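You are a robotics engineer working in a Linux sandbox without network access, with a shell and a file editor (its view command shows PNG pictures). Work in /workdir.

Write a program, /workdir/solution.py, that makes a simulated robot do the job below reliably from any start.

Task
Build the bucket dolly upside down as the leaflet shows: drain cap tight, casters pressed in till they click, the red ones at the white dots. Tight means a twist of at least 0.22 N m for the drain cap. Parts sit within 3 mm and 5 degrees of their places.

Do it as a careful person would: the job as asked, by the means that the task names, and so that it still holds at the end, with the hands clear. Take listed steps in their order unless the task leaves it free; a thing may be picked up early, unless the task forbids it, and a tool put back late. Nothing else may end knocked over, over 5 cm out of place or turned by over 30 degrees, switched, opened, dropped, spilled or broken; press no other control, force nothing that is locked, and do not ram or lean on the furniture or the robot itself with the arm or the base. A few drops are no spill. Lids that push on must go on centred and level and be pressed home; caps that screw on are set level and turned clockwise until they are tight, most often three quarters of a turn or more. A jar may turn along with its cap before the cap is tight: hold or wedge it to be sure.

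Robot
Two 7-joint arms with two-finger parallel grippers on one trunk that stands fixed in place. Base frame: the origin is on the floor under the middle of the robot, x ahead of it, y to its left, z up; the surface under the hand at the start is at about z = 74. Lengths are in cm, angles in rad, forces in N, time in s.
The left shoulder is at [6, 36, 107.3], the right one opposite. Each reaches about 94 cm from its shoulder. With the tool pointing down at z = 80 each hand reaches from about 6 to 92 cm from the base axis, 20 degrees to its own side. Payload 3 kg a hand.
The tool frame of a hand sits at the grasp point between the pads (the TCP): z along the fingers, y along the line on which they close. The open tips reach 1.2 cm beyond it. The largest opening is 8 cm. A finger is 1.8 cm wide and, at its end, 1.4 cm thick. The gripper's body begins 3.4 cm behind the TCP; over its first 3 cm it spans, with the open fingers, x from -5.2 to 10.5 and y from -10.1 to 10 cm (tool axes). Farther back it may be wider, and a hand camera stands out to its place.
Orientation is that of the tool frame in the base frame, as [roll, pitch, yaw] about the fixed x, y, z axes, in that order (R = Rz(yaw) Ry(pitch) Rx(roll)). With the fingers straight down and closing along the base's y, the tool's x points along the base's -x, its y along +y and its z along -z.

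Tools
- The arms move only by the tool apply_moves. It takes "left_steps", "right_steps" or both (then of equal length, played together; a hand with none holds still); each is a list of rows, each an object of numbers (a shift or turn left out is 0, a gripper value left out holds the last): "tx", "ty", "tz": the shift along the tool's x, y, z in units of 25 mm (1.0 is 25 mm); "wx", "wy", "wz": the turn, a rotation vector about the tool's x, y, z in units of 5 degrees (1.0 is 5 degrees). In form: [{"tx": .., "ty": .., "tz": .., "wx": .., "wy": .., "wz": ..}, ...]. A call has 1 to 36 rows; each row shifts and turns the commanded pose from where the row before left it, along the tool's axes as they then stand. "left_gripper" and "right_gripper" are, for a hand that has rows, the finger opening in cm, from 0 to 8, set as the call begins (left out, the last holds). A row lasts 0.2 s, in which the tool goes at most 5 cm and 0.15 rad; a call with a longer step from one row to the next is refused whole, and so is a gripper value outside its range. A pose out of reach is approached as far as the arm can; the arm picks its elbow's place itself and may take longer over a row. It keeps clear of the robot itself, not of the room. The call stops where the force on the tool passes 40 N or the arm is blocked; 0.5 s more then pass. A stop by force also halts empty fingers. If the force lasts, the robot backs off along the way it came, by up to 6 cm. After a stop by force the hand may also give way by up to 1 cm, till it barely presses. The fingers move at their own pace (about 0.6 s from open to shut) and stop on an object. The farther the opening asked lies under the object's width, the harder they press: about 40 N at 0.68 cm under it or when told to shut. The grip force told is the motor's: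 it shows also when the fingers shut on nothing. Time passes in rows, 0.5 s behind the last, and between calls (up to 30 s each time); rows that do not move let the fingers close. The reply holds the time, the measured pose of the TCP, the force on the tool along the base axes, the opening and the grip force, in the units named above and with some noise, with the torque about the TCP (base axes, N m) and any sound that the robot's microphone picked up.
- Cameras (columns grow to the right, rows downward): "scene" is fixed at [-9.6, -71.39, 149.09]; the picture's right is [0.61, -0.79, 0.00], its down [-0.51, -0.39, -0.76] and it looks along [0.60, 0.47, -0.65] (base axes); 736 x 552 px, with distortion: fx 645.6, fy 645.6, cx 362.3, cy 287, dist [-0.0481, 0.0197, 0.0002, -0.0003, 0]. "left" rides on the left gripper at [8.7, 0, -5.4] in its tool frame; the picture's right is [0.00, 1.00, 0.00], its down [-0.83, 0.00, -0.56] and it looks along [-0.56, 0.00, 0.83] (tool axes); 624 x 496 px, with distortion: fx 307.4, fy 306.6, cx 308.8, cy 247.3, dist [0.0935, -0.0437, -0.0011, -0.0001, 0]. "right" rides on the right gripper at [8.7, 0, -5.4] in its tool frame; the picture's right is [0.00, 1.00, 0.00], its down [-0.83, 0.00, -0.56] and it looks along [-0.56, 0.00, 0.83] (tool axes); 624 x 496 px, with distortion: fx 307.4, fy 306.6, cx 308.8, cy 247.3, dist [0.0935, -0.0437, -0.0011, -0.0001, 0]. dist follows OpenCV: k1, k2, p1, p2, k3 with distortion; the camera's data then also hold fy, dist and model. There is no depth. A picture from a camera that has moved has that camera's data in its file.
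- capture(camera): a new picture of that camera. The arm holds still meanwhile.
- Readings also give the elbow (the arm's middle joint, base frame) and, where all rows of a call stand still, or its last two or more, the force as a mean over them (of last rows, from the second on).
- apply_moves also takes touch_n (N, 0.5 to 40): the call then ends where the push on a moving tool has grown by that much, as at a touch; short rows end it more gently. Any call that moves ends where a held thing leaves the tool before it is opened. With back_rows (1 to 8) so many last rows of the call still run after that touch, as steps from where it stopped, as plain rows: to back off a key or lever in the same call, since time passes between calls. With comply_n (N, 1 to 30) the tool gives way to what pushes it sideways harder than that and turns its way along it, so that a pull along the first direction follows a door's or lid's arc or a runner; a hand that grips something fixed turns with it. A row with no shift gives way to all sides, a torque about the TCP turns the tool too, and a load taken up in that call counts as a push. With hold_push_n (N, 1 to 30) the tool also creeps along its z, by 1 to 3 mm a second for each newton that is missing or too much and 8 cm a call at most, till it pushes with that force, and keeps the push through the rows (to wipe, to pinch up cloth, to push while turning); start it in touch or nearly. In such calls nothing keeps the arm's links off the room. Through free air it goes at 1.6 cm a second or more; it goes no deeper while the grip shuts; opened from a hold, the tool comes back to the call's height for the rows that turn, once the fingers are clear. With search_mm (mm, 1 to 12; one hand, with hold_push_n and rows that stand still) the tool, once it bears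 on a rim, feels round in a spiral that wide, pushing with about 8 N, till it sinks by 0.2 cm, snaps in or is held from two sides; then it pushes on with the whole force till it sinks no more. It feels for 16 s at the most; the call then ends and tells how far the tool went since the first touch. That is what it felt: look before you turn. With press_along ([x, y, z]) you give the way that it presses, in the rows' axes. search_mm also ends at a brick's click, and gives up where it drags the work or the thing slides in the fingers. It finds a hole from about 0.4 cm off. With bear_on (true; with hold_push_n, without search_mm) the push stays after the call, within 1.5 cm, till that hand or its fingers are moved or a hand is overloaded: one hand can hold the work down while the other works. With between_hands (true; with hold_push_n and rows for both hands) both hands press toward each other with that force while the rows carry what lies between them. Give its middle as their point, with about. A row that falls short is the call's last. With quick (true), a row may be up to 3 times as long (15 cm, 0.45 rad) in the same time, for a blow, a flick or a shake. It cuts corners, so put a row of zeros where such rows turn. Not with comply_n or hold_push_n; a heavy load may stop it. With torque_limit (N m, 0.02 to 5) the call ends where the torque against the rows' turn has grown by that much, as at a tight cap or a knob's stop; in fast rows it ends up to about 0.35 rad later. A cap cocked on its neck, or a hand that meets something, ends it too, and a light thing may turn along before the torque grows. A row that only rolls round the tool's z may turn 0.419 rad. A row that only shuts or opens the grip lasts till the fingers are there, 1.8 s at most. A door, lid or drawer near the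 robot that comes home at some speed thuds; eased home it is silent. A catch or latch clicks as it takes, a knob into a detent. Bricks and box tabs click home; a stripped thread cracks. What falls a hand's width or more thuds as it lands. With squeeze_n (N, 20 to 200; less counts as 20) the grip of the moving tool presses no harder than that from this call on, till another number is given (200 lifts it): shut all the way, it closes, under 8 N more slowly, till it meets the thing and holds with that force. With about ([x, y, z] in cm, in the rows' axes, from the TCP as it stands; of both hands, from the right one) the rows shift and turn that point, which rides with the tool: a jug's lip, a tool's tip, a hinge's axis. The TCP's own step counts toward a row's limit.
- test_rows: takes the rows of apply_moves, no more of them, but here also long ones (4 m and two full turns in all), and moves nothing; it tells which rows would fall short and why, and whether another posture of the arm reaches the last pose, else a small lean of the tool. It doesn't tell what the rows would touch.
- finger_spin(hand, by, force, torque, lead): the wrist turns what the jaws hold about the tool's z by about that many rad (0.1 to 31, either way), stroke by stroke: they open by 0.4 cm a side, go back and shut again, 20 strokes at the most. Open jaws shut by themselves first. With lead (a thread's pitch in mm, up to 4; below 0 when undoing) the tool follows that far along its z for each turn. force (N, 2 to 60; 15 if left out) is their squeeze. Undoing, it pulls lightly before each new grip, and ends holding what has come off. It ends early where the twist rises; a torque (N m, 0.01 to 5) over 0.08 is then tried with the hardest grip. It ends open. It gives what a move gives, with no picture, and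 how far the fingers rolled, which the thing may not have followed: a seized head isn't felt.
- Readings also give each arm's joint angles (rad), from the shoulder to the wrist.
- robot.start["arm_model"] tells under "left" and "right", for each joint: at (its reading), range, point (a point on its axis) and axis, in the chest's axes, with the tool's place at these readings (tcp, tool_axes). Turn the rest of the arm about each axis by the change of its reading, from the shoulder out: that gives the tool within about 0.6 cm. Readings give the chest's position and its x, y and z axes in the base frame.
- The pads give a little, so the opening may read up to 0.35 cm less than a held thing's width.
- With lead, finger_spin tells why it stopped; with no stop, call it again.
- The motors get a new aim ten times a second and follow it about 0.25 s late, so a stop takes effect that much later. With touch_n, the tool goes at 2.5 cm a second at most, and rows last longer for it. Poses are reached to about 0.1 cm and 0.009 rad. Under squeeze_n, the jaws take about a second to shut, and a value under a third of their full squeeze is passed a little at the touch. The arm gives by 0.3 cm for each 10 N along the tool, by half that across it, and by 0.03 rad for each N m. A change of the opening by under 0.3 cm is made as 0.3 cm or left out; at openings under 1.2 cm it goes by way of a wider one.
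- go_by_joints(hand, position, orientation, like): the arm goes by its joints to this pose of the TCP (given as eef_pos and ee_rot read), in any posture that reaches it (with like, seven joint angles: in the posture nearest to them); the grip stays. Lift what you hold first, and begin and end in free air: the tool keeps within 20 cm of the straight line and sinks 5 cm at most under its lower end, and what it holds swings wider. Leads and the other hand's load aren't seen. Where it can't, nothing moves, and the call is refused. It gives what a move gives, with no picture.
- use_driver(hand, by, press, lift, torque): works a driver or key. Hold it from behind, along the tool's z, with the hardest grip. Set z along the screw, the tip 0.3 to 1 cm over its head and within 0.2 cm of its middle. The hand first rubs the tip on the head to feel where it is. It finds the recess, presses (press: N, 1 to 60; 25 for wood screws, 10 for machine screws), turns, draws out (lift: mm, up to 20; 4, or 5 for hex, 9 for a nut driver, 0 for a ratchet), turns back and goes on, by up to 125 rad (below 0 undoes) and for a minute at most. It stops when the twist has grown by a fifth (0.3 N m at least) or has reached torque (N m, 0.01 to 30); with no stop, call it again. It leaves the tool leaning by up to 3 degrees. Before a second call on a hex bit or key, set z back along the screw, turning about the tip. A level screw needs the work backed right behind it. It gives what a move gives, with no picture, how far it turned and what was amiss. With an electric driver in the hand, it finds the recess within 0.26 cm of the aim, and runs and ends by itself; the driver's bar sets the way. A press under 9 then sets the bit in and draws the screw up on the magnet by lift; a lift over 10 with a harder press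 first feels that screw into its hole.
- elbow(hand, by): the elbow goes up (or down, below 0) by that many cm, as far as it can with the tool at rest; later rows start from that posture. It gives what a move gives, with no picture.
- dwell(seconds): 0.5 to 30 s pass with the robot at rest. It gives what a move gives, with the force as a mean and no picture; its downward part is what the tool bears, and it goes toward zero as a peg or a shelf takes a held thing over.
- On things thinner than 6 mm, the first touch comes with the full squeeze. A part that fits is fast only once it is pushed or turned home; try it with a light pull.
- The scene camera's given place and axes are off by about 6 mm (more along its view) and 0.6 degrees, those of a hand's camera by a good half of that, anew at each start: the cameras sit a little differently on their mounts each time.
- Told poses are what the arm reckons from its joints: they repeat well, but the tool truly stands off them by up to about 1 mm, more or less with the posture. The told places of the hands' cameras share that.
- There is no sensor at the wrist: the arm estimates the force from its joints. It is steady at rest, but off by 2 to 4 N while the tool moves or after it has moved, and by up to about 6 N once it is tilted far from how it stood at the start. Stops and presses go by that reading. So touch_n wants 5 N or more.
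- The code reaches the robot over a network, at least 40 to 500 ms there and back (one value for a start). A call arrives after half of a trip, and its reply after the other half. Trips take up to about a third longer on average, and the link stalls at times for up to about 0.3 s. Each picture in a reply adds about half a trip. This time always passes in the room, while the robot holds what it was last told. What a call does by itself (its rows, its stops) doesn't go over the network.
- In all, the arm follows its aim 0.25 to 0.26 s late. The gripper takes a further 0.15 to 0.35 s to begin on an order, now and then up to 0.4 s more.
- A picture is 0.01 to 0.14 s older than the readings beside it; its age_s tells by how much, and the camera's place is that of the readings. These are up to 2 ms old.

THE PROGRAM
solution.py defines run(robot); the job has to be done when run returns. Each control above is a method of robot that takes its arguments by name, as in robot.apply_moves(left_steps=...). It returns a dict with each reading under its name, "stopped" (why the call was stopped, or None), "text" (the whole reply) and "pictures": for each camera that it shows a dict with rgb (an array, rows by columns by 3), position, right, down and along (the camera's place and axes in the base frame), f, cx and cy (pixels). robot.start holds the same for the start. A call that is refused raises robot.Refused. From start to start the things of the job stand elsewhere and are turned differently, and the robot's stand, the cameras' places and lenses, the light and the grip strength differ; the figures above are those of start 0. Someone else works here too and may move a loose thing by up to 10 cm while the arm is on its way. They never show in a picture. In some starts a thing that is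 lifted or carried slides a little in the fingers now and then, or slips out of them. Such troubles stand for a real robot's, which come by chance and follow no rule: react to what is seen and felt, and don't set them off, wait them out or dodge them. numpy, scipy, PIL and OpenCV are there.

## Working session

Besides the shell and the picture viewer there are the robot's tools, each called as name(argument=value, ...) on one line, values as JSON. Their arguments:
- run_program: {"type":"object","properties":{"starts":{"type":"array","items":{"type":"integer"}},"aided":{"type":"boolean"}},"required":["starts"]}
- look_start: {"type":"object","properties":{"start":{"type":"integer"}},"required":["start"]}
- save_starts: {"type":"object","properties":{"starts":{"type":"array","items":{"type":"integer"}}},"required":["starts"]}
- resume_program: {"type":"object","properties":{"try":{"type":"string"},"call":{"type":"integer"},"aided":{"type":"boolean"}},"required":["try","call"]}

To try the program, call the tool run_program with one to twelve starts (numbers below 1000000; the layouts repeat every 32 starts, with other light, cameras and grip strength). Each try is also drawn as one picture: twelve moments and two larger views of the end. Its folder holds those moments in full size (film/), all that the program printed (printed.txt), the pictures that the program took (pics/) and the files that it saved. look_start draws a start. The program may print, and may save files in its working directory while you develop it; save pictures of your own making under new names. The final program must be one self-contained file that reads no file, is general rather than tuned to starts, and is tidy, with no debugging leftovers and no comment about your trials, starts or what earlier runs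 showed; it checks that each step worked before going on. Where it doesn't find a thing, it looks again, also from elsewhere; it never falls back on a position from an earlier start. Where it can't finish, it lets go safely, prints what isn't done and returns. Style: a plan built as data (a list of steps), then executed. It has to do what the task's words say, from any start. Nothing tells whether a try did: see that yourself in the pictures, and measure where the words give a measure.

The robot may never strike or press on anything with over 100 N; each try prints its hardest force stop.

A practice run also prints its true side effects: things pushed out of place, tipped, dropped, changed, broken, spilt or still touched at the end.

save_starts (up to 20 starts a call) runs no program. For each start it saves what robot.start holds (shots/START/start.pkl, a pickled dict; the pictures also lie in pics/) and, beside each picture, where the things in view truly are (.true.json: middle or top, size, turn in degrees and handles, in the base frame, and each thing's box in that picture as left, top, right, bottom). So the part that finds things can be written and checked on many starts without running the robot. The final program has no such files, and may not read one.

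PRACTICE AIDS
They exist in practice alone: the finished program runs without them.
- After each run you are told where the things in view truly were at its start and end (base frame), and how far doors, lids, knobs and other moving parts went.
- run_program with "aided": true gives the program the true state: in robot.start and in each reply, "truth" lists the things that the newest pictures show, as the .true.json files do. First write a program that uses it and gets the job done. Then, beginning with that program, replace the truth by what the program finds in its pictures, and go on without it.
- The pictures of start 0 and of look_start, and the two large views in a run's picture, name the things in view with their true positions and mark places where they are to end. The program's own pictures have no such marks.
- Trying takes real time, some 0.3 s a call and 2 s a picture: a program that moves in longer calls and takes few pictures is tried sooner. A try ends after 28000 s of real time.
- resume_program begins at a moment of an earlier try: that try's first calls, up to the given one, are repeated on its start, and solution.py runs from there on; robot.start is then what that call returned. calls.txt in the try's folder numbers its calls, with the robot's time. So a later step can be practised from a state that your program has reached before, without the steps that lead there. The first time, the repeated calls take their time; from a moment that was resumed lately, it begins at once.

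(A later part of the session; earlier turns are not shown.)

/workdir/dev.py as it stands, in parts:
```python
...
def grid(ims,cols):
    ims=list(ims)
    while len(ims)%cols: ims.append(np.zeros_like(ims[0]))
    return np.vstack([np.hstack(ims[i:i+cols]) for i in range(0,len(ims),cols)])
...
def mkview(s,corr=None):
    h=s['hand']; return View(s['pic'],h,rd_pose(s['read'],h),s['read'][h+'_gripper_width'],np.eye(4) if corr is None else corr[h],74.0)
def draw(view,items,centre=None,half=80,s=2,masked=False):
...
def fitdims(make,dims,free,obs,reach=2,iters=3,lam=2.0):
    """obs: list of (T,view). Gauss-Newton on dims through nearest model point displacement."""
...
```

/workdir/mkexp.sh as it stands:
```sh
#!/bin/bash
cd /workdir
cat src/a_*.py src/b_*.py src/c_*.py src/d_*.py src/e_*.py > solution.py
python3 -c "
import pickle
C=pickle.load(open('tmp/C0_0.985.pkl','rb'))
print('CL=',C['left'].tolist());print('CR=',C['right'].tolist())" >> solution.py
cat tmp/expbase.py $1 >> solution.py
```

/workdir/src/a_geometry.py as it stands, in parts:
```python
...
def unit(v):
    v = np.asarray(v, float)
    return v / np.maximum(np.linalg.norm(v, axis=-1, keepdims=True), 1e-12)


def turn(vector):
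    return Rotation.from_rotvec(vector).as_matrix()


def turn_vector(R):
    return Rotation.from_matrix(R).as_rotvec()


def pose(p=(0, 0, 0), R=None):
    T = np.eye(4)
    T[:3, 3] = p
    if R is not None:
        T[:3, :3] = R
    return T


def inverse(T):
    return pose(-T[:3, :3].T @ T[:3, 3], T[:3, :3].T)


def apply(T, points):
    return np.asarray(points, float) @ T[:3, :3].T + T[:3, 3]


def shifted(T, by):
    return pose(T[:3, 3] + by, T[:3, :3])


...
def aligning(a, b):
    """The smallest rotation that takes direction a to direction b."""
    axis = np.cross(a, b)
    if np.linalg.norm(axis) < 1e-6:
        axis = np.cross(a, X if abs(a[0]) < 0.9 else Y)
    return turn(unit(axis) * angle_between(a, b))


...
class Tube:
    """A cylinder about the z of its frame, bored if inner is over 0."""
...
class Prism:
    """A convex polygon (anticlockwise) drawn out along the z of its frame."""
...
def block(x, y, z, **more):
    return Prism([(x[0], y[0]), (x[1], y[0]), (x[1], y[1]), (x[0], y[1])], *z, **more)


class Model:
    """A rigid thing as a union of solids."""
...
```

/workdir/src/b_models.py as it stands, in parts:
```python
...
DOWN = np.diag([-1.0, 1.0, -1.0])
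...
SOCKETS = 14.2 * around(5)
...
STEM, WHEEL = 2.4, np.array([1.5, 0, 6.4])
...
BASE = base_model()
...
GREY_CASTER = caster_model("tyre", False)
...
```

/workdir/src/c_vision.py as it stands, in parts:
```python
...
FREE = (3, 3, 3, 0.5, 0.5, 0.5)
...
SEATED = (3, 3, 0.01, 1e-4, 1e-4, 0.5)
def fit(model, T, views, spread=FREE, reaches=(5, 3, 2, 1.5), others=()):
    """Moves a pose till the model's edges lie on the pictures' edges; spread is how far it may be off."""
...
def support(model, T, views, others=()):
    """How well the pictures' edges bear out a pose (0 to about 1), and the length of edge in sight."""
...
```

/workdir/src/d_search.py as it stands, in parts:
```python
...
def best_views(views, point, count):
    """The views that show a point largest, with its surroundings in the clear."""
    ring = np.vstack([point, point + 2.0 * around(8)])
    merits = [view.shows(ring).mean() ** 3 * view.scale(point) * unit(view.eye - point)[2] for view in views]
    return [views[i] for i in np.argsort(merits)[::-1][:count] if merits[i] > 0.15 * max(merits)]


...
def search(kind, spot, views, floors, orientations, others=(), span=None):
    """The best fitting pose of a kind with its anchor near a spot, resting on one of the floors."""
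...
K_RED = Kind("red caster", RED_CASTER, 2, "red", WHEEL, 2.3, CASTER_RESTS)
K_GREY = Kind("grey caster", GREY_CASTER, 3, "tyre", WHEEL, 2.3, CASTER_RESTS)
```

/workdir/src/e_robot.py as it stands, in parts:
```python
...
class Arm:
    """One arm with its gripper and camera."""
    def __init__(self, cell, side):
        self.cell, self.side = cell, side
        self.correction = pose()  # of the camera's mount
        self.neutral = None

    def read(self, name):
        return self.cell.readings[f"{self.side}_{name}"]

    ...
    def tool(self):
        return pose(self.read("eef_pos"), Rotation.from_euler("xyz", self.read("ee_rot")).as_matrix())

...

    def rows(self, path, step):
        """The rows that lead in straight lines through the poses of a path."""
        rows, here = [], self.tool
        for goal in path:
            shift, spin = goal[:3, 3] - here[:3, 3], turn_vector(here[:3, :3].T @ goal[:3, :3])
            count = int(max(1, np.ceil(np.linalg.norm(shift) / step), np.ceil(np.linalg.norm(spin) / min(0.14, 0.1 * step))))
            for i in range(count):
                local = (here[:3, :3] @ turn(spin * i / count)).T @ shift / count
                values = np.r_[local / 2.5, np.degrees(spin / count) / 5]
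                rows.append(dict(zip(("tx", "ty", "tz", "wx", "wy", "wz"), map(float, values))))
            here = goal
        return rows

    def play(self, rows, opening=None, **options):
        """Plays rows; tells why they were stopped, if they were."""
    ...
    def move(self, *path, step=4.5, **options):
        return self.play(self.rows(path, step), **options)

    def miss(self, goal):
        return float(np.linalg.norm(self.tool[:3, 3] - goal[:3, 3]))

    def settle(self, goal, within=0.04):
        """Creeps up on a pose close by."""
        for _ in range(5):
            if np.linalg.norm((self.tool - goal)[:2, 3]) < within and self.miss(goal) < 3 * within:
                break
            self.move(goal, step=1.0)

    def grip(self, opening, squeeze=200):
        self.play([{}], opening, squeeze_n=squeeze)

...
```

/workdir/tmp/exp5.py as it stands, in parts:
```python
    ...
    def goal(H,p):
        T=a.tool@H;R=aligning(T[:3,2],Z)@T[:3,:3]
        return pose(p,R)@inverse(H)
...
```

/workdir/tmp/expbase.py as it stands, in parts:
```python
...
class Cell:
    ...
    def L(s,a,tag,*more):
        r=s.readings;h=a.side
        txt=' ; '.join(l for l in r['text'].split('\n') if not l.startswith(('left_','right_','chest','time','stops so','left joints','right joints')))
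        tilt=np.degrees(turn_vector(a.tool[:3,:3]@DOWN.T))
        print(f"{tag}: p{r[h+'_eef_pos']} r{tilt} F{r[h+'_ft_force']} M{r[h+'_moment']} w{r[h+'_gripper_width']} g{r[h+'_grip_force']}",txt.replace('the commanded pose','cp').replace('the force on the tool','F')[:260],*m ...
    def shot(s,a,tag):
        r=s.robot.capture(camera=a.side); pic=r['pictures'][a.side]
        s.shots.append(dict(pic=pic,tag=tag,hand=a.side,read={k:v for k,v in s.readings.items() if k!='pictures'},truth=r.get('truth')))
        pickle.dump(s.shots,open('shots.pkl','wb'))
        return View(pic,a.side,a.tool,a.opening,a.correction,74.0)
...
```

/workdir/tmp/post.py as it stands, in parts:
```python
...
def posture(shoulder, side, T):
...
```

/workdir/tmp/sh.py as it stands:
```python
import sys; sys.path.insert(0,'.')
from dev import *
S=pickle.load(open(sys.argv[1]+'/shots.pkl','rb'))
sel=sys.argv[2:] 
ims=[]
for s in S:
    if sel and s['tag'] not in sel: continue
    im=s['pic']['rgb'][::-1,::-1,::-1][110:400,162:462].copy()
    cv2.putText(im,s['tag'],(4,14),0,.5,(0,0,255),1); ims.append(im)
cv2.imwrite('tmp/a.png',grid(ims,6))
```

```bash
cd /workdir; python3 - <<'EOF'
s=open('src/e_robot.py').read()
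s=s.replace('''        self.correction = pose()  # of the camera's mount
''','''        self.sign = 1 if side == "left" else -1
        self.shoulder = np.array([6, 36 * self.sign, 107.3])
        self.correction = pose()  # of the camera's mount
''')
s=s.replace('''    def rows(self, path, step):''','''    def posture(self, T):
        """With the elbow up: the shoulder's distance from the wrist, the wrist's bend and the tool's roll."""
        along, reach = T[..., :3, 2], T[..., :3, 3] - self.shoulder
        forearm = unit(reach * (1, 1, 0))
        for _ in range(4):
            out = unit(forearm - np.sum(forearm * along, -1, keepdims=True) * along)
            wrist = reach - 20.7 * along - 8.8 * out
            stretch = np.linalg.norm(wrist, axis=-1)
            corner = np.arccos(np.clip((stretch ** 2 + 39.27 ** 2 - 32.66 ** 2) / (2 * stretch * 39.27), -1, 1))
            slope = (np.arcsin(wrist[..., 2] / stretch) - corner - 0.211)[..., None]
            forearm = unit(wrist * (1, 1, 0)) * np.cos(slope) + np.sin(slope) * Z
        bend = np.arccos(np.sum(forearm * along, -1)) * np.sign(np.sum(out * unit(reach * (1, 1, 0)), -1) + 2 * out[..., 2] + 0.5)
        roll = self.sign * np.arctan2(-np.sum(out * T[..., :3, 1], -1), -np.sum(out * T[..., :3, 0], -1))
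        return stretch, bend, np.where(roll > 2.356, roll - 2 * np.pi, roll)

    def sweep(self, start, goal):
        """Poses on a straight way from one to another, rolling the way round that the wrist allows."""
        leans = [turn_vector(aligning(-Z, T[:3, 2])) for T in (start, goal)]
        yaws = [turn_vector(turn(-lean) @ T[:3, :3] @ DOWN)[2] for lean, T in zip(leans, (start, goal))]
        rolled = self.sign * (self.posture(goal)[2] - self.posture(start)[2])
        spin = yaws[1] - yaws[0]
        spin -= 2 * np.pi * np.round((spin - rolled) / (2 * np.pi))
        shift = goal[:3, 3] - start[:3, 3]
        count = int(max(1, np.ceil(np.linalg.norm(shift) / 4.5), np.ceil((abs(spin) + np.linalg.norm(leans[1] - leans[0])) / 0.135)))
        return [pose(start[:3, 3] + f * shift, turn(leans[0] + f * (leans[1] - leans[0])) @ turn((yaws[0] + f * spin) * Z) @ DOWN)
                for f in np.arange(1, count + 1) / count]

    def rows(self, path, step):''')
open('src/e_robot.py','w').write(s)
EOF
cat > tmp/exp8.py <<'EOF'
def run(robot):
    c=Cell(robot);a=c.left;L=lambda t,*m:c.L(a,t,*m)
    B=[pose((58.06,-11.27,74),turn(-.012*Z))]
    def go(T,z=95,**k):
        s=a.tool;u=s.copy();u[2,3]=z;g=T.copy();g[2,3]=z
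        st=a.move(u,*a.sweep(u,g),T,**k)
        if st or a.miss(T)>.5: L('MISS')
    def down(T,tag): a.move(T,step=.15,touch_n=7);L(tag)
    def see(T,tag,sp=(.5,.5,.5,.2,.2,.2)):
        v=c.shot(a,tag);T=fit(GREY_CASTER,T,[v],sp,(8,6,4,2,1.5));L(tag,T[:3,3],T[:3,2],T[:3,1],'%.2f'%support(GREY_CASTER,T,[v])[0]);return T
    def grasp(al,s=1):
        z=np.array([0,np.cos(al),-np.sin(al)]);x=s*np.array([0,-np.sin(al),-np.cos(al)])
        return pose(WHEEL-.15*Y,np.stack([x,np.cross(z,x),z],1))
    zc=unit([.9,.43,0]);T=pose((40.66,32.26,75.5),np.stack([np.cross(-Z,zc),-Z,zc],1))
    G=grasp(0);go(shifted(T@G,7*Z),opening=6.3);T=see(T,'hover',(1,1,.05,.03,.03,.2))
    down(T@G,'down');c.shot(a,'down');a.grip(0);L('grip');a.move(shifted(a.tool,5*Z));T=see(a.tool@inverse(G),'lift');G=inverse(T)@a.tool;L('G',G[:3,3],G[:3,2])
    T2=pose((46,42,75.5),np.stack([np.cross(-Z,zc),-Z,zc],1));go(shifted(T2@G,1*Z),84);down(shifted(T2@G,-.2*Z),'put');a.grip(6.3);a.move(shifted(a.tool,7*Z));T=see(T2,'put',(1,1,.05,.03,.03,.2))
    G=grasp(.78);go(shifted(T@G,6*Z),86);T=see(T,'hover2',(1,1,.05,.03,.03,.2));a.move(shifted(T@G,3*Z));down(T@G,'down');c.shot(a,'down');a.grip(0);L('grip',a.read('joint angles'))
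    a.move(shifted(a.tool,5*Z));T=see(a.tool@inverse(G),'lift');G=inverse(T)@a.tool;L('G',G[:3,3],G[:3,2])
    seat=lambda yaw:pose(apply(B[0],SOCKETS[1]+4.6*Z),turn(yaw*Z))
    go(shifted(seat(np.pi)@G,4*Z),97);L('over',a.read('joint angles'))
    T=see(a.tool@inverse(G),'over');G=inverse(T)@a.tool;L('G',G[:3,3],G[:3,2])
    v=c.shot(a,'base');B[0]=fit(BASE,B[0],[v],SEATED,(6,4,2,1.5),[(GREY_CASTER,T)]);L('base',B[0][:3,3])
    a.settle(shifted(seat(np.pi)@G,3*Z));c.shot(a,'near');down(shifted(seat(np.pi)@G,-.1*Z),'in');T=see(a.tool@inverse(G),'in')
    a.grip(6.5);T=see(T,'open');a.move(shifted(a.tool,8*Z))
    G=pose(WHEEL+.3*Z,DOWN);go(shifted(T@G,6*Z),94);T=see(T,'top');G=pose(WHEEL+.3*Z,DOWN)
    down(seat(np.pi)@G,'down');a.grip(0);L('grip')
    for f in(15,20,25,30):
        a.play([{}]*6,hold_push_n=f);L('cpush%d'%f)
    c.shot(a,'push')
EOF
./mkexp.sh tmp/exp8.py
```

```text
(no output)
```

resume_program(try="010_start0", call=139)

```text
start 0: the program ran to its end; ended at 312 s after 44 calls; force stops 0; side effects: dolly base is still touched; picture: runs/014_start0/film.png
truly, at the start (base frame, cm): rubber bumper middle [64.4, -59.9, 74.8], turned 141.0 degrees; caster sleeve middle [63.2, -42.7, 75.5], turned 51.0 degrees; rubber bumper middle [52.6, -49.1, 74.8], turned 168.0 degrees; caster sleeve middle [73.4, -45.6, 75.5], turned 144.0 degrees; rubber bumper middle [51.7, -40.8, 74.8], turned -10.0 degrees; caster sleeve middle [43.5, -42.9, 75.5], turned -46.0 degrees; rubber bumper middle [44.9, -61.7, 74.8], turned -59.0 degrees; caster sleeve middle [39.9, -27.3, 75.5], turned 163.0 degrees; rubber bumper middle [55.0, -61.4, 74.8], turned -62.0 degrees; caster sleeve middle [69.1, -41.0, 75.5], turned 92.0 degrees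; drain strainer middle [59.2, -49.3, 75.2], turned 113.0 degrees; drain gasket middle [86.5, -53.2, 74.4], turned -100.0 degrees; plain caster middle [42.5, 18.0, 75.5], turned 151.0 degrees; plain caster middle [45.5, 33.2, 75.5], turned -65.0 degrees; braked caster middle [54.0, 14.9, 78.8], turned -90.0 degrees; braked caster middle [71.1, 21.8, 78.8], turned 140.0 degrees
truly, at the end (base frame, cm):
```

```bash
cd /workdir; cat runs/014_start0/log.txt; sed -i 's/\[110:400,162:462\]/[40:340,132:492]/; s/grid(ims,6)/grid(ims,5)/' tmp/sh.py; python3 tmp/sh.py runs/014_start0
```

```text
hover: p[47.02, 33.71, 82.78] r[ 0.09  0.02 25.65] F[0.4, 0.4, 1.6] M[0.08, 0.12, 0.06] w6.32 g0.1  [40.66 32.3  75.45] [0.91 0.41 0.01] [ 0.01  0.01 -1.  ] 0.24
down: p[47.04, 33.72, 75.6] r[ 0.26 -0.24 24.79] F[1.1, 0.4, 2.0] M[-0.06, 0.16, 0.07] w6.32 g0.0 
grip: p[47.04, 33.73, 75.62] r[ 0.29 -0.35 24.79] F[0.3, 0.5, 4.9] M[-0.07, 0.12, 0.06] w4.93 g39.8 
lift: p[47.02, 33.79, 80.61] r[ 0.29 -0.35 24.79] F[0.9, 0.5, -1.5] M[-0.06, 0.12, 0.07] w4.93 g39.9  [40.5  32.32 80.51] [0.9  0.45 0.01] [ 0.02  0.   -1.  ] 0.26
G: p[47.02, 33.79, 80.61] r[ 0.29 -0.35 24.79] F[0.9, 0.5, -1.5] M[-0.06, 0.12, 0.07] w4.93 g39.9  [1.58 0.01 6.49] [-0.01  1.   -0.01]
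put: p[52.51, 43.36, 75.65] r[ 0.25  0.64 23.81] F[-0.1, 1.0, 1.4] M[0.2, 0.03, 0.21] w4.93 g40.1 stopped in row 9 (left hand): F changed by as much as was asked; cp now lies on the row's line, as far along as the tool got
put: p[52.58, 43.3, 82.5] r[ 0.25  0.64 23.81] F[0.5, 0.6, 0.7] M[0.04, 0.26, 0.19] w6.32 g0.1  [46.05 42.06 75.45] [0.91 0.41 0.02] [ 0.01  0.01 -1.  ] 0.28
hover2: p[52.46, 43.29, 81.73] r[-8.82 43.25 22.88] F[1.7, -0.1, 1.3] M[0.27, 0.07, 0.03] w6.32 g0.0  [45.88 41.9  75.44] [0.91 0.42 0.02] [ 0.01  0.02 -1.  ] 0.29
down: p[52.43, 43.31, 75.87] r[-8.72 43.2  24.04] F[1.1, 1.4, 2.6] M[0.01, -0.13, 0.21] w6.32 g0.1 
grip: p[52.42, 43.31, 75.87] r[-8.83 43.18 24.08] F[1.1, 1.6, 3.3] M[0.01, -0.09, 0.21] w4.96 g39.9  [-0.166, 0.737, -0.049, 1.852, 0.18, 1.312, 0.11]
lift: p[52.38, 43.3, 80.85] r[-8.67 43.09 23.99] F[0.9, 1.2, 0.0] M[0.04, -0.08, 0.13] w4.96 g39.7  [45.93 42.13 79.86] [0.9  0.4  0.16] [ 0.12  0.12 -0.99] 0.28
G: p[52.38, 43.3, 80.85] r[-8.67 43.09 23.99] F[0.9, 1.2, 0.0] M[0.04, -0.08, 0.13] w4.96 g39.7  [ 1.57 -0.06  6.45] [ 0.03  0.6  -0.8 ]
over: p[61.19, 2.19, 88.96] r[-30.4  -28.28 -88.65] F[0.8, 2.0, -0.6] M[0.16, 0.08, -0.01] w4.96 g39.9  [0.023, 0.531, 0.478, 1.984, 0.749, 0.557, -1.815]
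over: p[61.19, 2.19, 88.96] r[-30.4  -28.28 -88.65] F[0.8, 2.0, -0.6] M[0.16, 0.08, -0.01] w4.96 g39.9  [62.79  1.82 82.56] [-0.01  0.1   0.99] [ 0.08 -0.99  0.1 ] 0.32
G: p[61.19, 2.19, 88.96] r[-30.4  -28.28 -88.65] F[0.8, 2.0, -0.6] M[0.16, 0.08, -0.01] w4.96 g39.9  [1.58 0.16 6.41] [ 0.08  0.51 -0.85]
base: p[61.19, 2.19, 88.96] r[-30.4  -28.28 -88.65] F[0.8, 2.0, -0.6] M[0.16, 0.08, -0.01] w4.96 g39.9  [ 58.1 -11.2  74. ]
in: p[60.87, 2.09, 85.56] r[-27.38 -22.62 -93.95] F[0.4, 1.2, 2.3] M[0.27, -0.04, 0.18] w4.96 g39.9 stopped in row 19 (left hand): F changed by as much as was asked; cp now lies on the row's line, as far along as the tool got
in: p[60.87, 2.09, 85.56] r[-27.38 -22.62 -93.95] F[0.4, 1.2, 2.3] M[0.27, -0.04, 0.18] w4.96 g39.9 stopped in row 19 (left hand): F changed by as much as was asked; cp now lies on the row's line, as far along as the tool got [62.45  2.08 79.18] [0.   0.02 1.  ] [-0.01 -1.    0.02] 0.26
open: p[60.87, 2.09, 85.56] r[-27.38 -22.62 -93.95] F[0.4, 1.2, 2.2] M[0.25, 0.0, 0.15] w6.45 g0.0  [62.48  2.1  79.22] [ 0. -0.  1.] [-0.01 -1.   -0.  ] 0.02
top: p[60.98, 2.04, 91.94] r[  0.27  -0.14 179.31] F[1.0, 0.3, 1.9] M[0.07, 0.38, 0.25] w6.45 g0.0  [62.51  2.04 79.26] [-0.01  0.01  1.  ] [ 0.   -1.    0.01] 0.02
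down: p[61.0, 2.56, 85.19] r[  -0.27    0.14 -179.6 ] F[0.1, -0.1, 1.8] M[0.09, 0.02, 0.13] w6.45 g0.1 
grip: p[60.98, 2.55, 85.19] r[  -0.27    0.14 -179.6 ] F[0.1, -0.1, 2.0] M[0.09, 0.02, 0.14] w0.0 g28.9 
cpush15: p[61.02, 2.54, 83.11] r[  -0.27    0.14 -179.6 ] F[0.5, 0.1, 1.9] M[0.22, 0.17, 0.11] w0.0 g29.2 
cpush20: p[61.06, 2.47, 82.02] r[   0.18    0.32 -179.48] F[-3.2, 1.9, 18.1] M[0.35, 0.13, 0.18] w0.0 g28.7 
cpush25: p[61.08, 2.44, 82.01] r[   0.45    0.41 -179.6 ] F[-4.2, 2.1, 24.1] M[0.43, 0.16, 0.16] w0.0 g28.8 
cpush30: p[61.11, 2.42, 82.01] r[   0.63    0.59 -179.6 ] F[-5.7, 3.1, 29.6] M[0.51, 0.17, 0.13] w0.0 g29.3 
```

View /workdir/tmp/a.png

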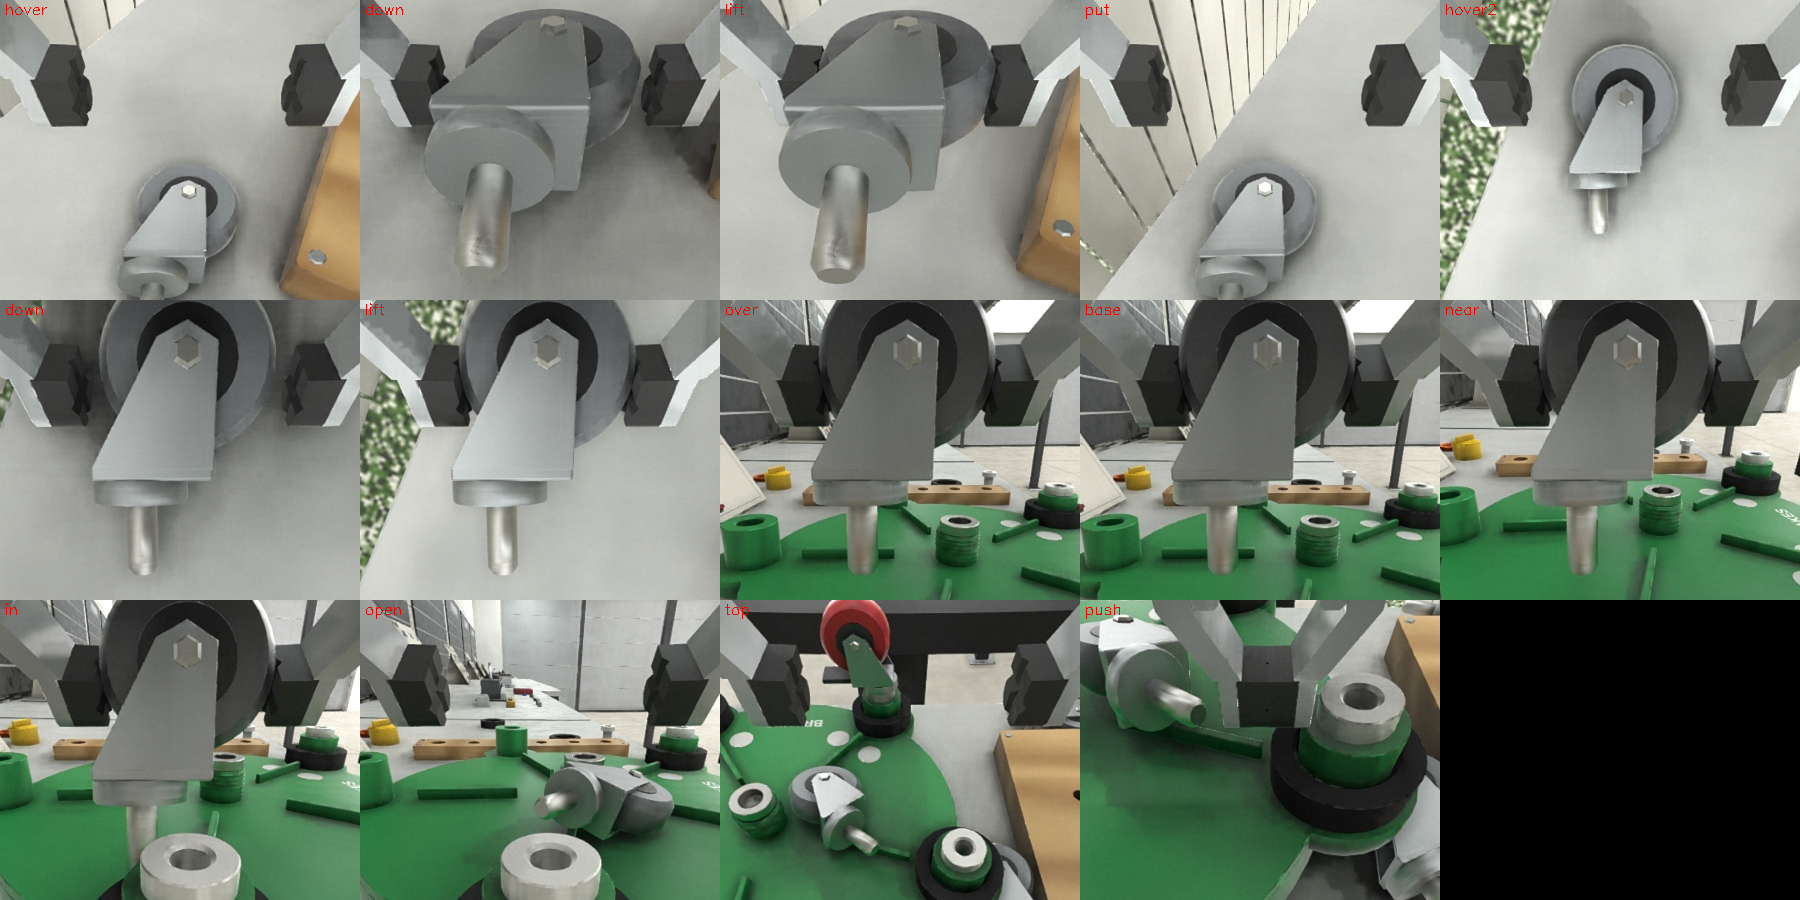

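```bash
cd /workdir
cat > tmp/c2.py <<'EOF'
import sys; sys.path.insert(0,'.')
from dev import *
C=pickle.load(open('tmp/C0_0.985.pkl','rb'))
S=pickle.load(open('runs/014_start0/shots.pkl','rb'));V=[mkview(s,C) for s in S]
zc=unit([.9,.43,0]);R=np.stack([np.cross(-Z,zc),-Z,zc],1)
T1=fit(GREY_CASTER,pose((40.66,32.26,75.5),R),V[0:2],(1,1,.1,.03,.03,.2),(8,6,4,2,1.5))
T2=fit(GREY_CASTER,pose((46,42,75.5),R),V[3:6],(1,1,.1,.03,.03,.2),(8,6,4,2,1.5))
print(T1,T2)
cv2.imwrite('tmp/a.png',np.hstack([draw(V[1],[(GREY_CASTER,T1)],apply(T1,[1,0,3.5]),150,3),draw(V[5],[(GREY_CASTER,T2)],apply(T2,[1,0,4.8]),150,3)]))
EOF
python3 tmp/c2.py
```

```text
[[ 0.43  0.03  0.9  40.6 ]
 [-0.9   0.01  0.43 32.26]
 [-0.   -1.    0.03 75.41]
 [ 0.    0.    0.    1.  ]] [[ 0.42  0.02  0.91 45.91]
 [-0.91  0.03  0.42 41.96]
 [-0.02 -1.    0.04 75.47]
 [ 0.    0.    0.    1.  ]]
```

View /workdir/tmp/a.png

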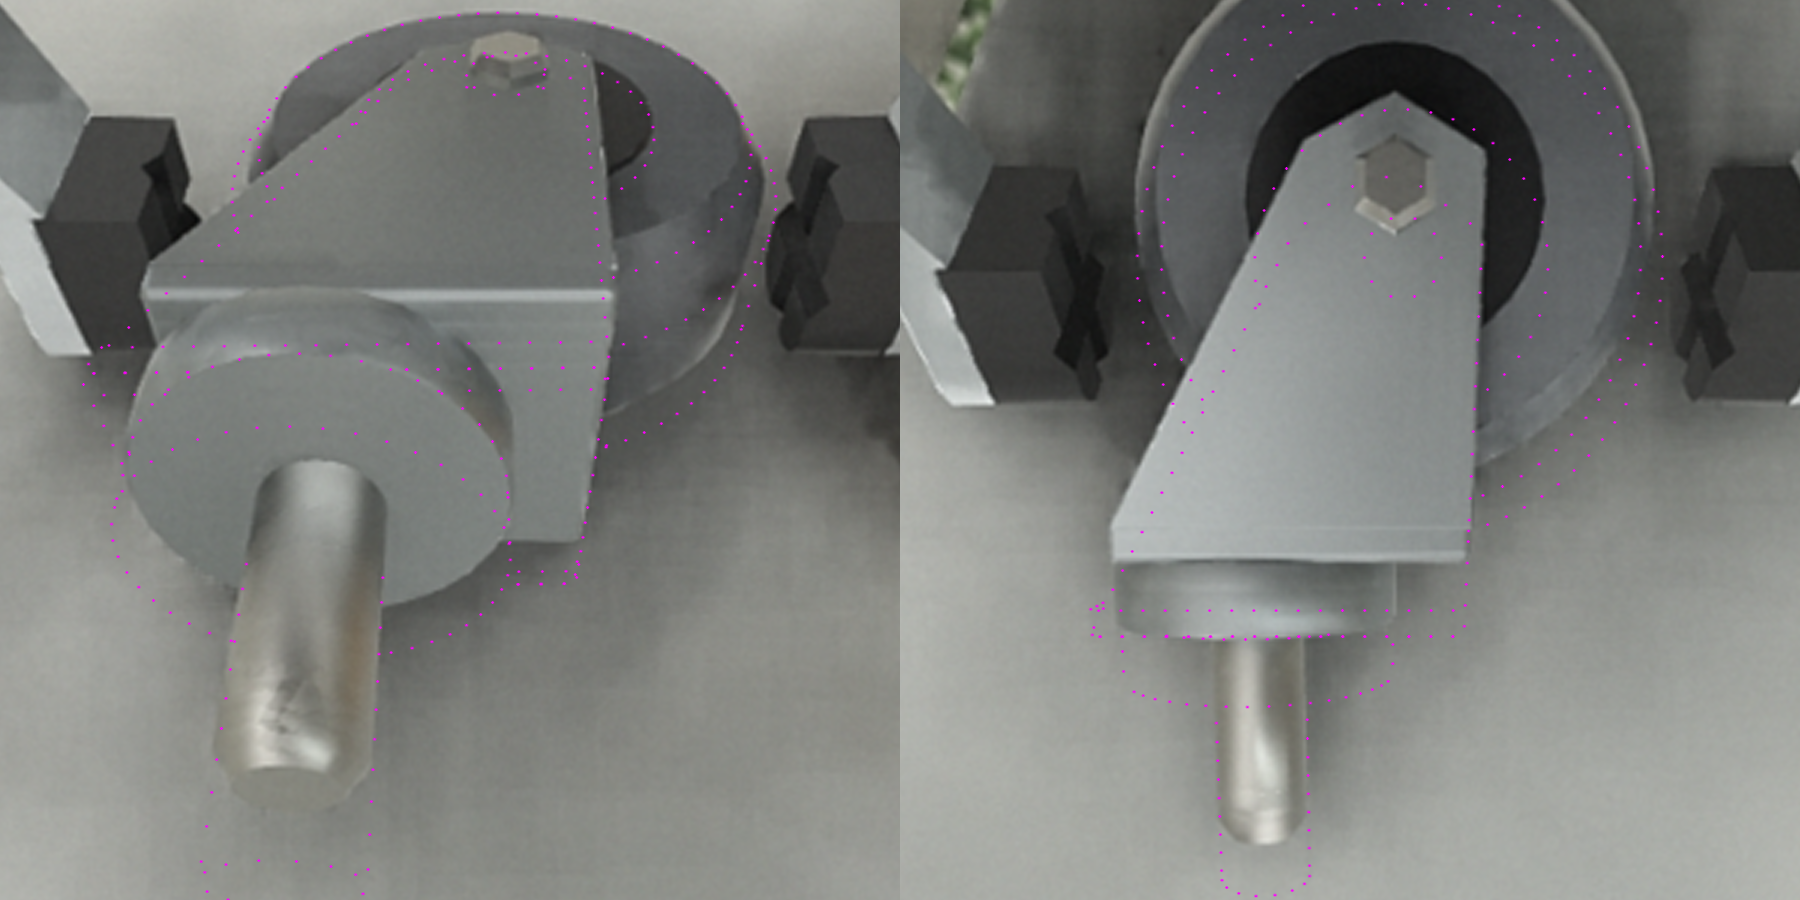

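```bash
cd /workdir; cat > tmp/c3.py <<'EOF'
import sys; sys.path.insert(0,'.')
from dev import *
C=pickle.load(open('tmp/C0_0.985.pkl','rb'))
S=pickle.load(open('runs/014_start0/shots.pkl','rb'));V=[mkview(s,C) for s in S]
def make(rs=.5,tip=.15,rd=1.45,zd=3.05,zp=3.35,xa=-1.45,xb=2.1,hw=1.3,th=.2,wx=1.5,wz=6.4,rw=2.5,tw=.6,rf=2.25,fw=1.0,rh=1.35,cb=2.25,ca=.75,zc=6.75,zt=7.25,bolt=.33,bw=1.5,red=False,p0=4.55,pw=.92,pz0=3.15,pz1=3.55,st=2.4):
    side = pose(R=np.stack([X, Z, -Y], 1)); axle = pose((wx,0,wz)) @ side
    cheek=[(xa,zd),(xb,zd),(cb,zc),(wx,zt),(ca,zc),(xa,zp)]
    solids=[Tube(rs,tip,st,rims=(0,0,1)),Tube(rs-.13,0,tip,rims=(1,0,0)),Tube(rd,st,zd),block((xa,xb),(-hw,hw),(zd,zp),rims=(.7,0,0)),
      Tube(rw,-tw,tw,0,axle),Tube(rf,-fw,fw,0,axle,rims=(.5,.5,0)),Tube(rh,-fw-.03,fw+.03,0,axle,rims=(2,2,0)),Tube(bolt,-bw,bw,0,axle,rims=(.4,.4,.4)),
      Prism(cheek,hw-th,hw,side,rims=(.3,1,0)),Prism(cheek,-hw,-hw+th,side,rims=(1,.3,0))]
    if red: solids.append(block((xb,p0),(-pw,pw),(pz0,pz1)))
    return Model(solids,.12)
import inspect
dims={k:v.default for k,v in inspect.signature(make).parameters.items() if k!='red'}
zc=unit([.9,.43,0]);R=np.stack([np.cross(-Z,zc),-Z,zc],1)
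groups=[[pose(np.array((40.66,32.26,75.5))+.6*zc,R),V[0:2],0],[pose(np.array((45.91,41.96,75.5))+.65*zc,R),V[3:6],0]]
S8=pickle.load(open('runs/007_start0/shots.pkl','rb'));V8={s['tag']:mkview(s,C) for s in S8 if s['tag'] in('cabove','cgrip')}
S4=pickle.load(open('runs/004_start0/shots.pkl','rb'));V4=[mkview(s,C) for s in S4[22:29]]
def best(p): return best_views(V4,np.array(p),3)
groups.append([pose((54,16.5,74.4),turn(-np.pi/2*Z)),[V8['cabove']]+best((54,15,80)),1])
for n,T,r in pickle.load(open('tmp/known0.pkl','rb')):
    if 'caster' in n and 'rack' not in n and np.linalg.norm(T[:2,3]-(40.66,32.26))>1 and np.linalg.norm(T[:2,3]-(54,16.5))>1:
        k=K_RED if 'red' in n else K_GREY;vs=best(apply(T,WHEEL))
        t=search(k,apply(T,WHEEL),vs,[74,76.8],k.rests);print(n,t.T[:3,3],t.T[:3,2],t.rating,len(vs));groups.append([t.T,vs,int('red' in n)])
for it in range(4):
    for g in groups:
        m=make(**dims,red=g[2]);g[0]=fit(m,g[0],g[1],FREE,(8,6,4,3,2,1.5) if it==0 else (3,2,1.5))
    obs=[(g[0],v) for g in groups for v in g[1]]
    dims,rms=fitdims(make,dims,[k for k in dims if k not in('p0','pw','pz0','pz1','st','th','tip')],obs,reach=4 if it==0 else 2,iters=2)
    dims,rms=fitdims(lambda **d:make(**d,red=True),dims,['p0','pw','pz0','pz1'],[(g[0],v) for g in groups if g[2] for v in g[1]],iters=2)
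    print(dims,rms)
for g in groups: print(g[0][:3,3],g[0][:3,2],[round(support(make(**dims,red=g[2]),g[0],[v])[0],2) for v in g[1]])
m=make(**dims);mr=make(**dims,red=True)
ims=[draw(V[1],[(m,groups[0][0])],apply(groups[0][0],[1,0,3.5]),150,2),draw(V[5],[(m,groups[1][0])],apply(groups[1][0],[1,0,4.8]),150,2)]
for g in groups[2:]: ims.append(draw(g[1][0],[(mr if g[2] else m,g[0])],apply(g[0],[1,0,4.8]),75,4))
cv2.imwrite('tmp/a.png',grid(ims,3))
EOF
OMP_NUM_THREADS=1 python3 tmp/c3.py
```

```text
red caster [73.06 20.19 74.98] [-0.2   0.16  0.97] 0.6223659244334347 3
grey caster [66.93 10.13 75.6 ] [-0.92 -0.4  -0.01] 0.5089644437710866 3
grey caster [41.48 13.61 75.65] [ 0.49  0.87 -0.02] 0.6233113815153903 3
{'rs': 0.493, 'tip': 0.15, 'rd': 1.455, 'zd': 3.08, 'zp': 2.957, 'xa': -1.462, 'xb': 2.15, 'hw': 1.335, 'th': 0.2, 'wx': 1.489, 'wz': 6.386, 'rw': 2.499, 'tw': 0.585, 'rf': 2.206, 'fw': 0.99, 'rh': 1.369, 'cb': 2.26, 'ca': 0.597, 'zc': 6.694, 'zt': 7.212, 'bolt': 0.334, 'bw': 1.476, 'p0': 4.539, 'pw': 0.922, 'pz0': 3.145, 'pz1': 3.567, 'st': 2.4} 0.37815516799408255
{'rs': 0.497, 'tip': 0.15, 'rd': 1.458, 'zd': 3.093, 'zp': 2.926, 'xa': -1.478, 'xb': 2.155, 'hw': 1.345, 'th': 0.2, 'wx': 1.487, 'wz': 6.384, 'rw': 2.5, 'tw': 0.591, 'rf': 2.194, 'fw': 0.985, 'rh': 1.37, 'cb': 2.273, 'ca': 0.611, 'zc': 6.703, 'zt': 7.217, 'bolt': 0.369, 'bw': 1.485, 'p0': 4.537, 'pw': 0.921, 'pz0': 3.154, 'pz1': 3.579, 'st': 2.4} 0.3688952011971801
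{'rs': 0.5, 'tip': 0.15, 'rd': 1.454, 'zd': 3.101, 'zp': 2.91, 'xa': -1.481, 'xb': 2.165, 'hw': 1.357, 'th': 0.2, 'wx': 1.486, 'wz': 6.383, 'rw': 2.5, 'tw': 0.599, 'rf': 2.191, 'fw': 0.981, 'rh': 1.37, 'cb': 2.277, 'ca': 0.616, 'zc': 6.7, 'zt': 7.214, 'bolt': 0.368, 'bw': 1.49, 'p0': 4.532, 'pw': 0.922, 'pz0': 3.164, 'pz1': 3.588, 'st': 2.4} 0.3734475692994451
{'rs': 0.502, 'tip': 0.15, 'rd': 1.453, 'zd': 3.106, 'zp': 2.898, 'xa': -1.483, 'xb': 2.17, 'hw': 1.367, 'th': 0.2, 'wx': 1.486, 'wz': 6.382, 'rw': 2.499, 'tw': 0.599, 'rf': 2.191, 'fw': 0.979, 'rh': 1.369, 'cb': 2.279, 'ca': 0.62, 'zc': 6.698, 'zt': 7.21, 'bolt': 0.371, 'bw': 1.496, 'p0': 4.531, 'pw': 0.924, 'pz0': 3.172, 'pz1': 3.595, 'st': 2.4} 0.3732028173841798
[41.07 32.48 75.58] [ 0.91  0.42 -0.01] [np.float64(0.58), np.float64(0.51)]
[46.44 42.2  75.57] [ 0.9   0.43 -0.01] [np.float64(0.6), np.float64(0.67), np.float64(0.63)]
[54.05 16.55 74.52] [0. 0. 1.] [np.float64(0.51), np.float64(0.53), np.float64(0.54), np.float64(0.57)]
[73.11 20.22 74.94] [-0.19  0.15  0.97] [np.float64(0.59), np.float64(0.57), np.float64(0.54)]
[66.93 10.13 75.59] [-0.92 -0.4  -0.01] [np.float64(0.62), np.float64(0.52), np.float64(0.38)]
[41.5  13.61 75.62] [ 0.49  0.87 -0.03] [np.float64(0.58), np.float64(0.62), np.float64(0.52)]
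```

View /workdir/tmp/a.png

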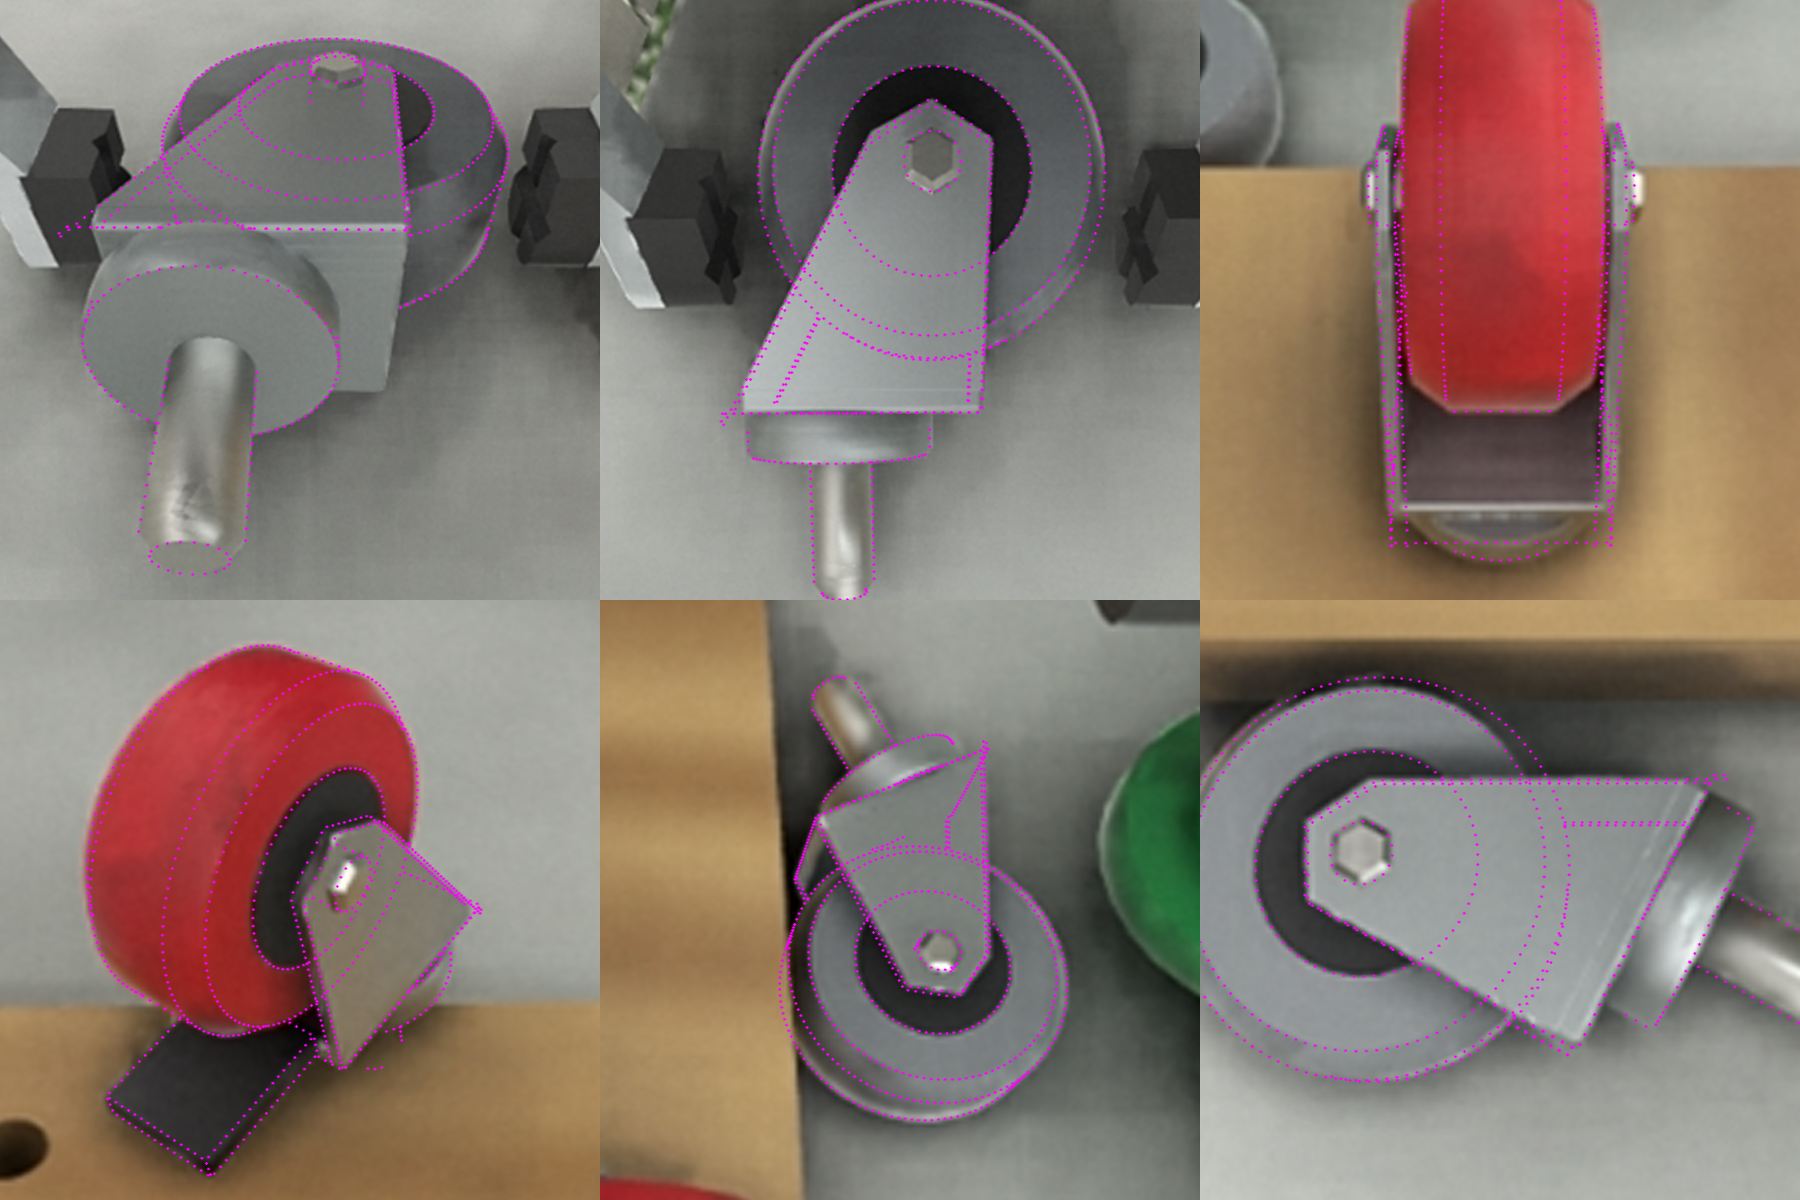

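```bash
cd /workdir; sed -i "s/zd=3.05,zp=3.35,xa=-1.45,xb=2.1,hw=1.3,th=.2/zd=3.1,zp=3.38,xa=-1.35,xb=2.15,hw=1.35,th=.22/; s/cb=2.25,ca=.75,zc=6.75,zt=7.25/cb=2.27,ca=.68,zc=6.72,zt=7.22/; s/'st','th','tip')/'st','th','tip','zp')/; s/rims=(.7,0,0)),/rims=(.7,.3,0)),/" tmp/c3.py; OMP_NUM_THREADS=1 python3 tmp/c3.py | tail -7
```

```text
{'rs': 0.504, 'tip': 0.15, 'rd': 1.46, 'zd': 3.115, 'zp': 3.38, 'xa': -1.212, 'xb': 2.175, 'hw': 1.376, 'th': 0.22, 'wx': 1.486, 'wz': 6.386, 'rw': 2.503, 'tw': 0.588, 'rf': 2.192, 'fw': 0.979, 'rh': 1.371, 'cb': 2.279, 'ca': 0.626, 'zc': 6.704, 'zt': 7.207, 'bolt': 0.391, 'bw': 1.495, 'p0': 4.543, 'pw': 0.926, 'pz0': 3.176, 'pz1': 3.598, 'st': 2.4} 0.3608585269036385
[41.07 32.48 75.57] [ 0.91  0.42 -0.01] [np.float64(0.71), np.float64(0.66)]
[46.43 42.21 75.53] [ 0.91  0.42 -0.01] [np.float64(0.71), np.float64(0.84), np.float64(0.81)]
[54.06 16.58 74.52] [-0. -0.  1.] [np.float64(0.52), np.float64(0.55), np.float64(0.66), np.float64(0.68)]
[73.13 20.21 74.93] [-0.19  0.16  0.97] [np.float64(0.65), np.float64(0.65), np.float64(0.62)]
[66.95 10.13 75.59] [-0.91 -0.4  -0.01] [np.float64(0.73), np.float64(0.58), np.float64(0.43)]
[41.5  13.6  75.61] [ 0.49  0.87 -0.03] [np.float64(0.72), np.float64(0.74), np.float64(0.64)]
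```

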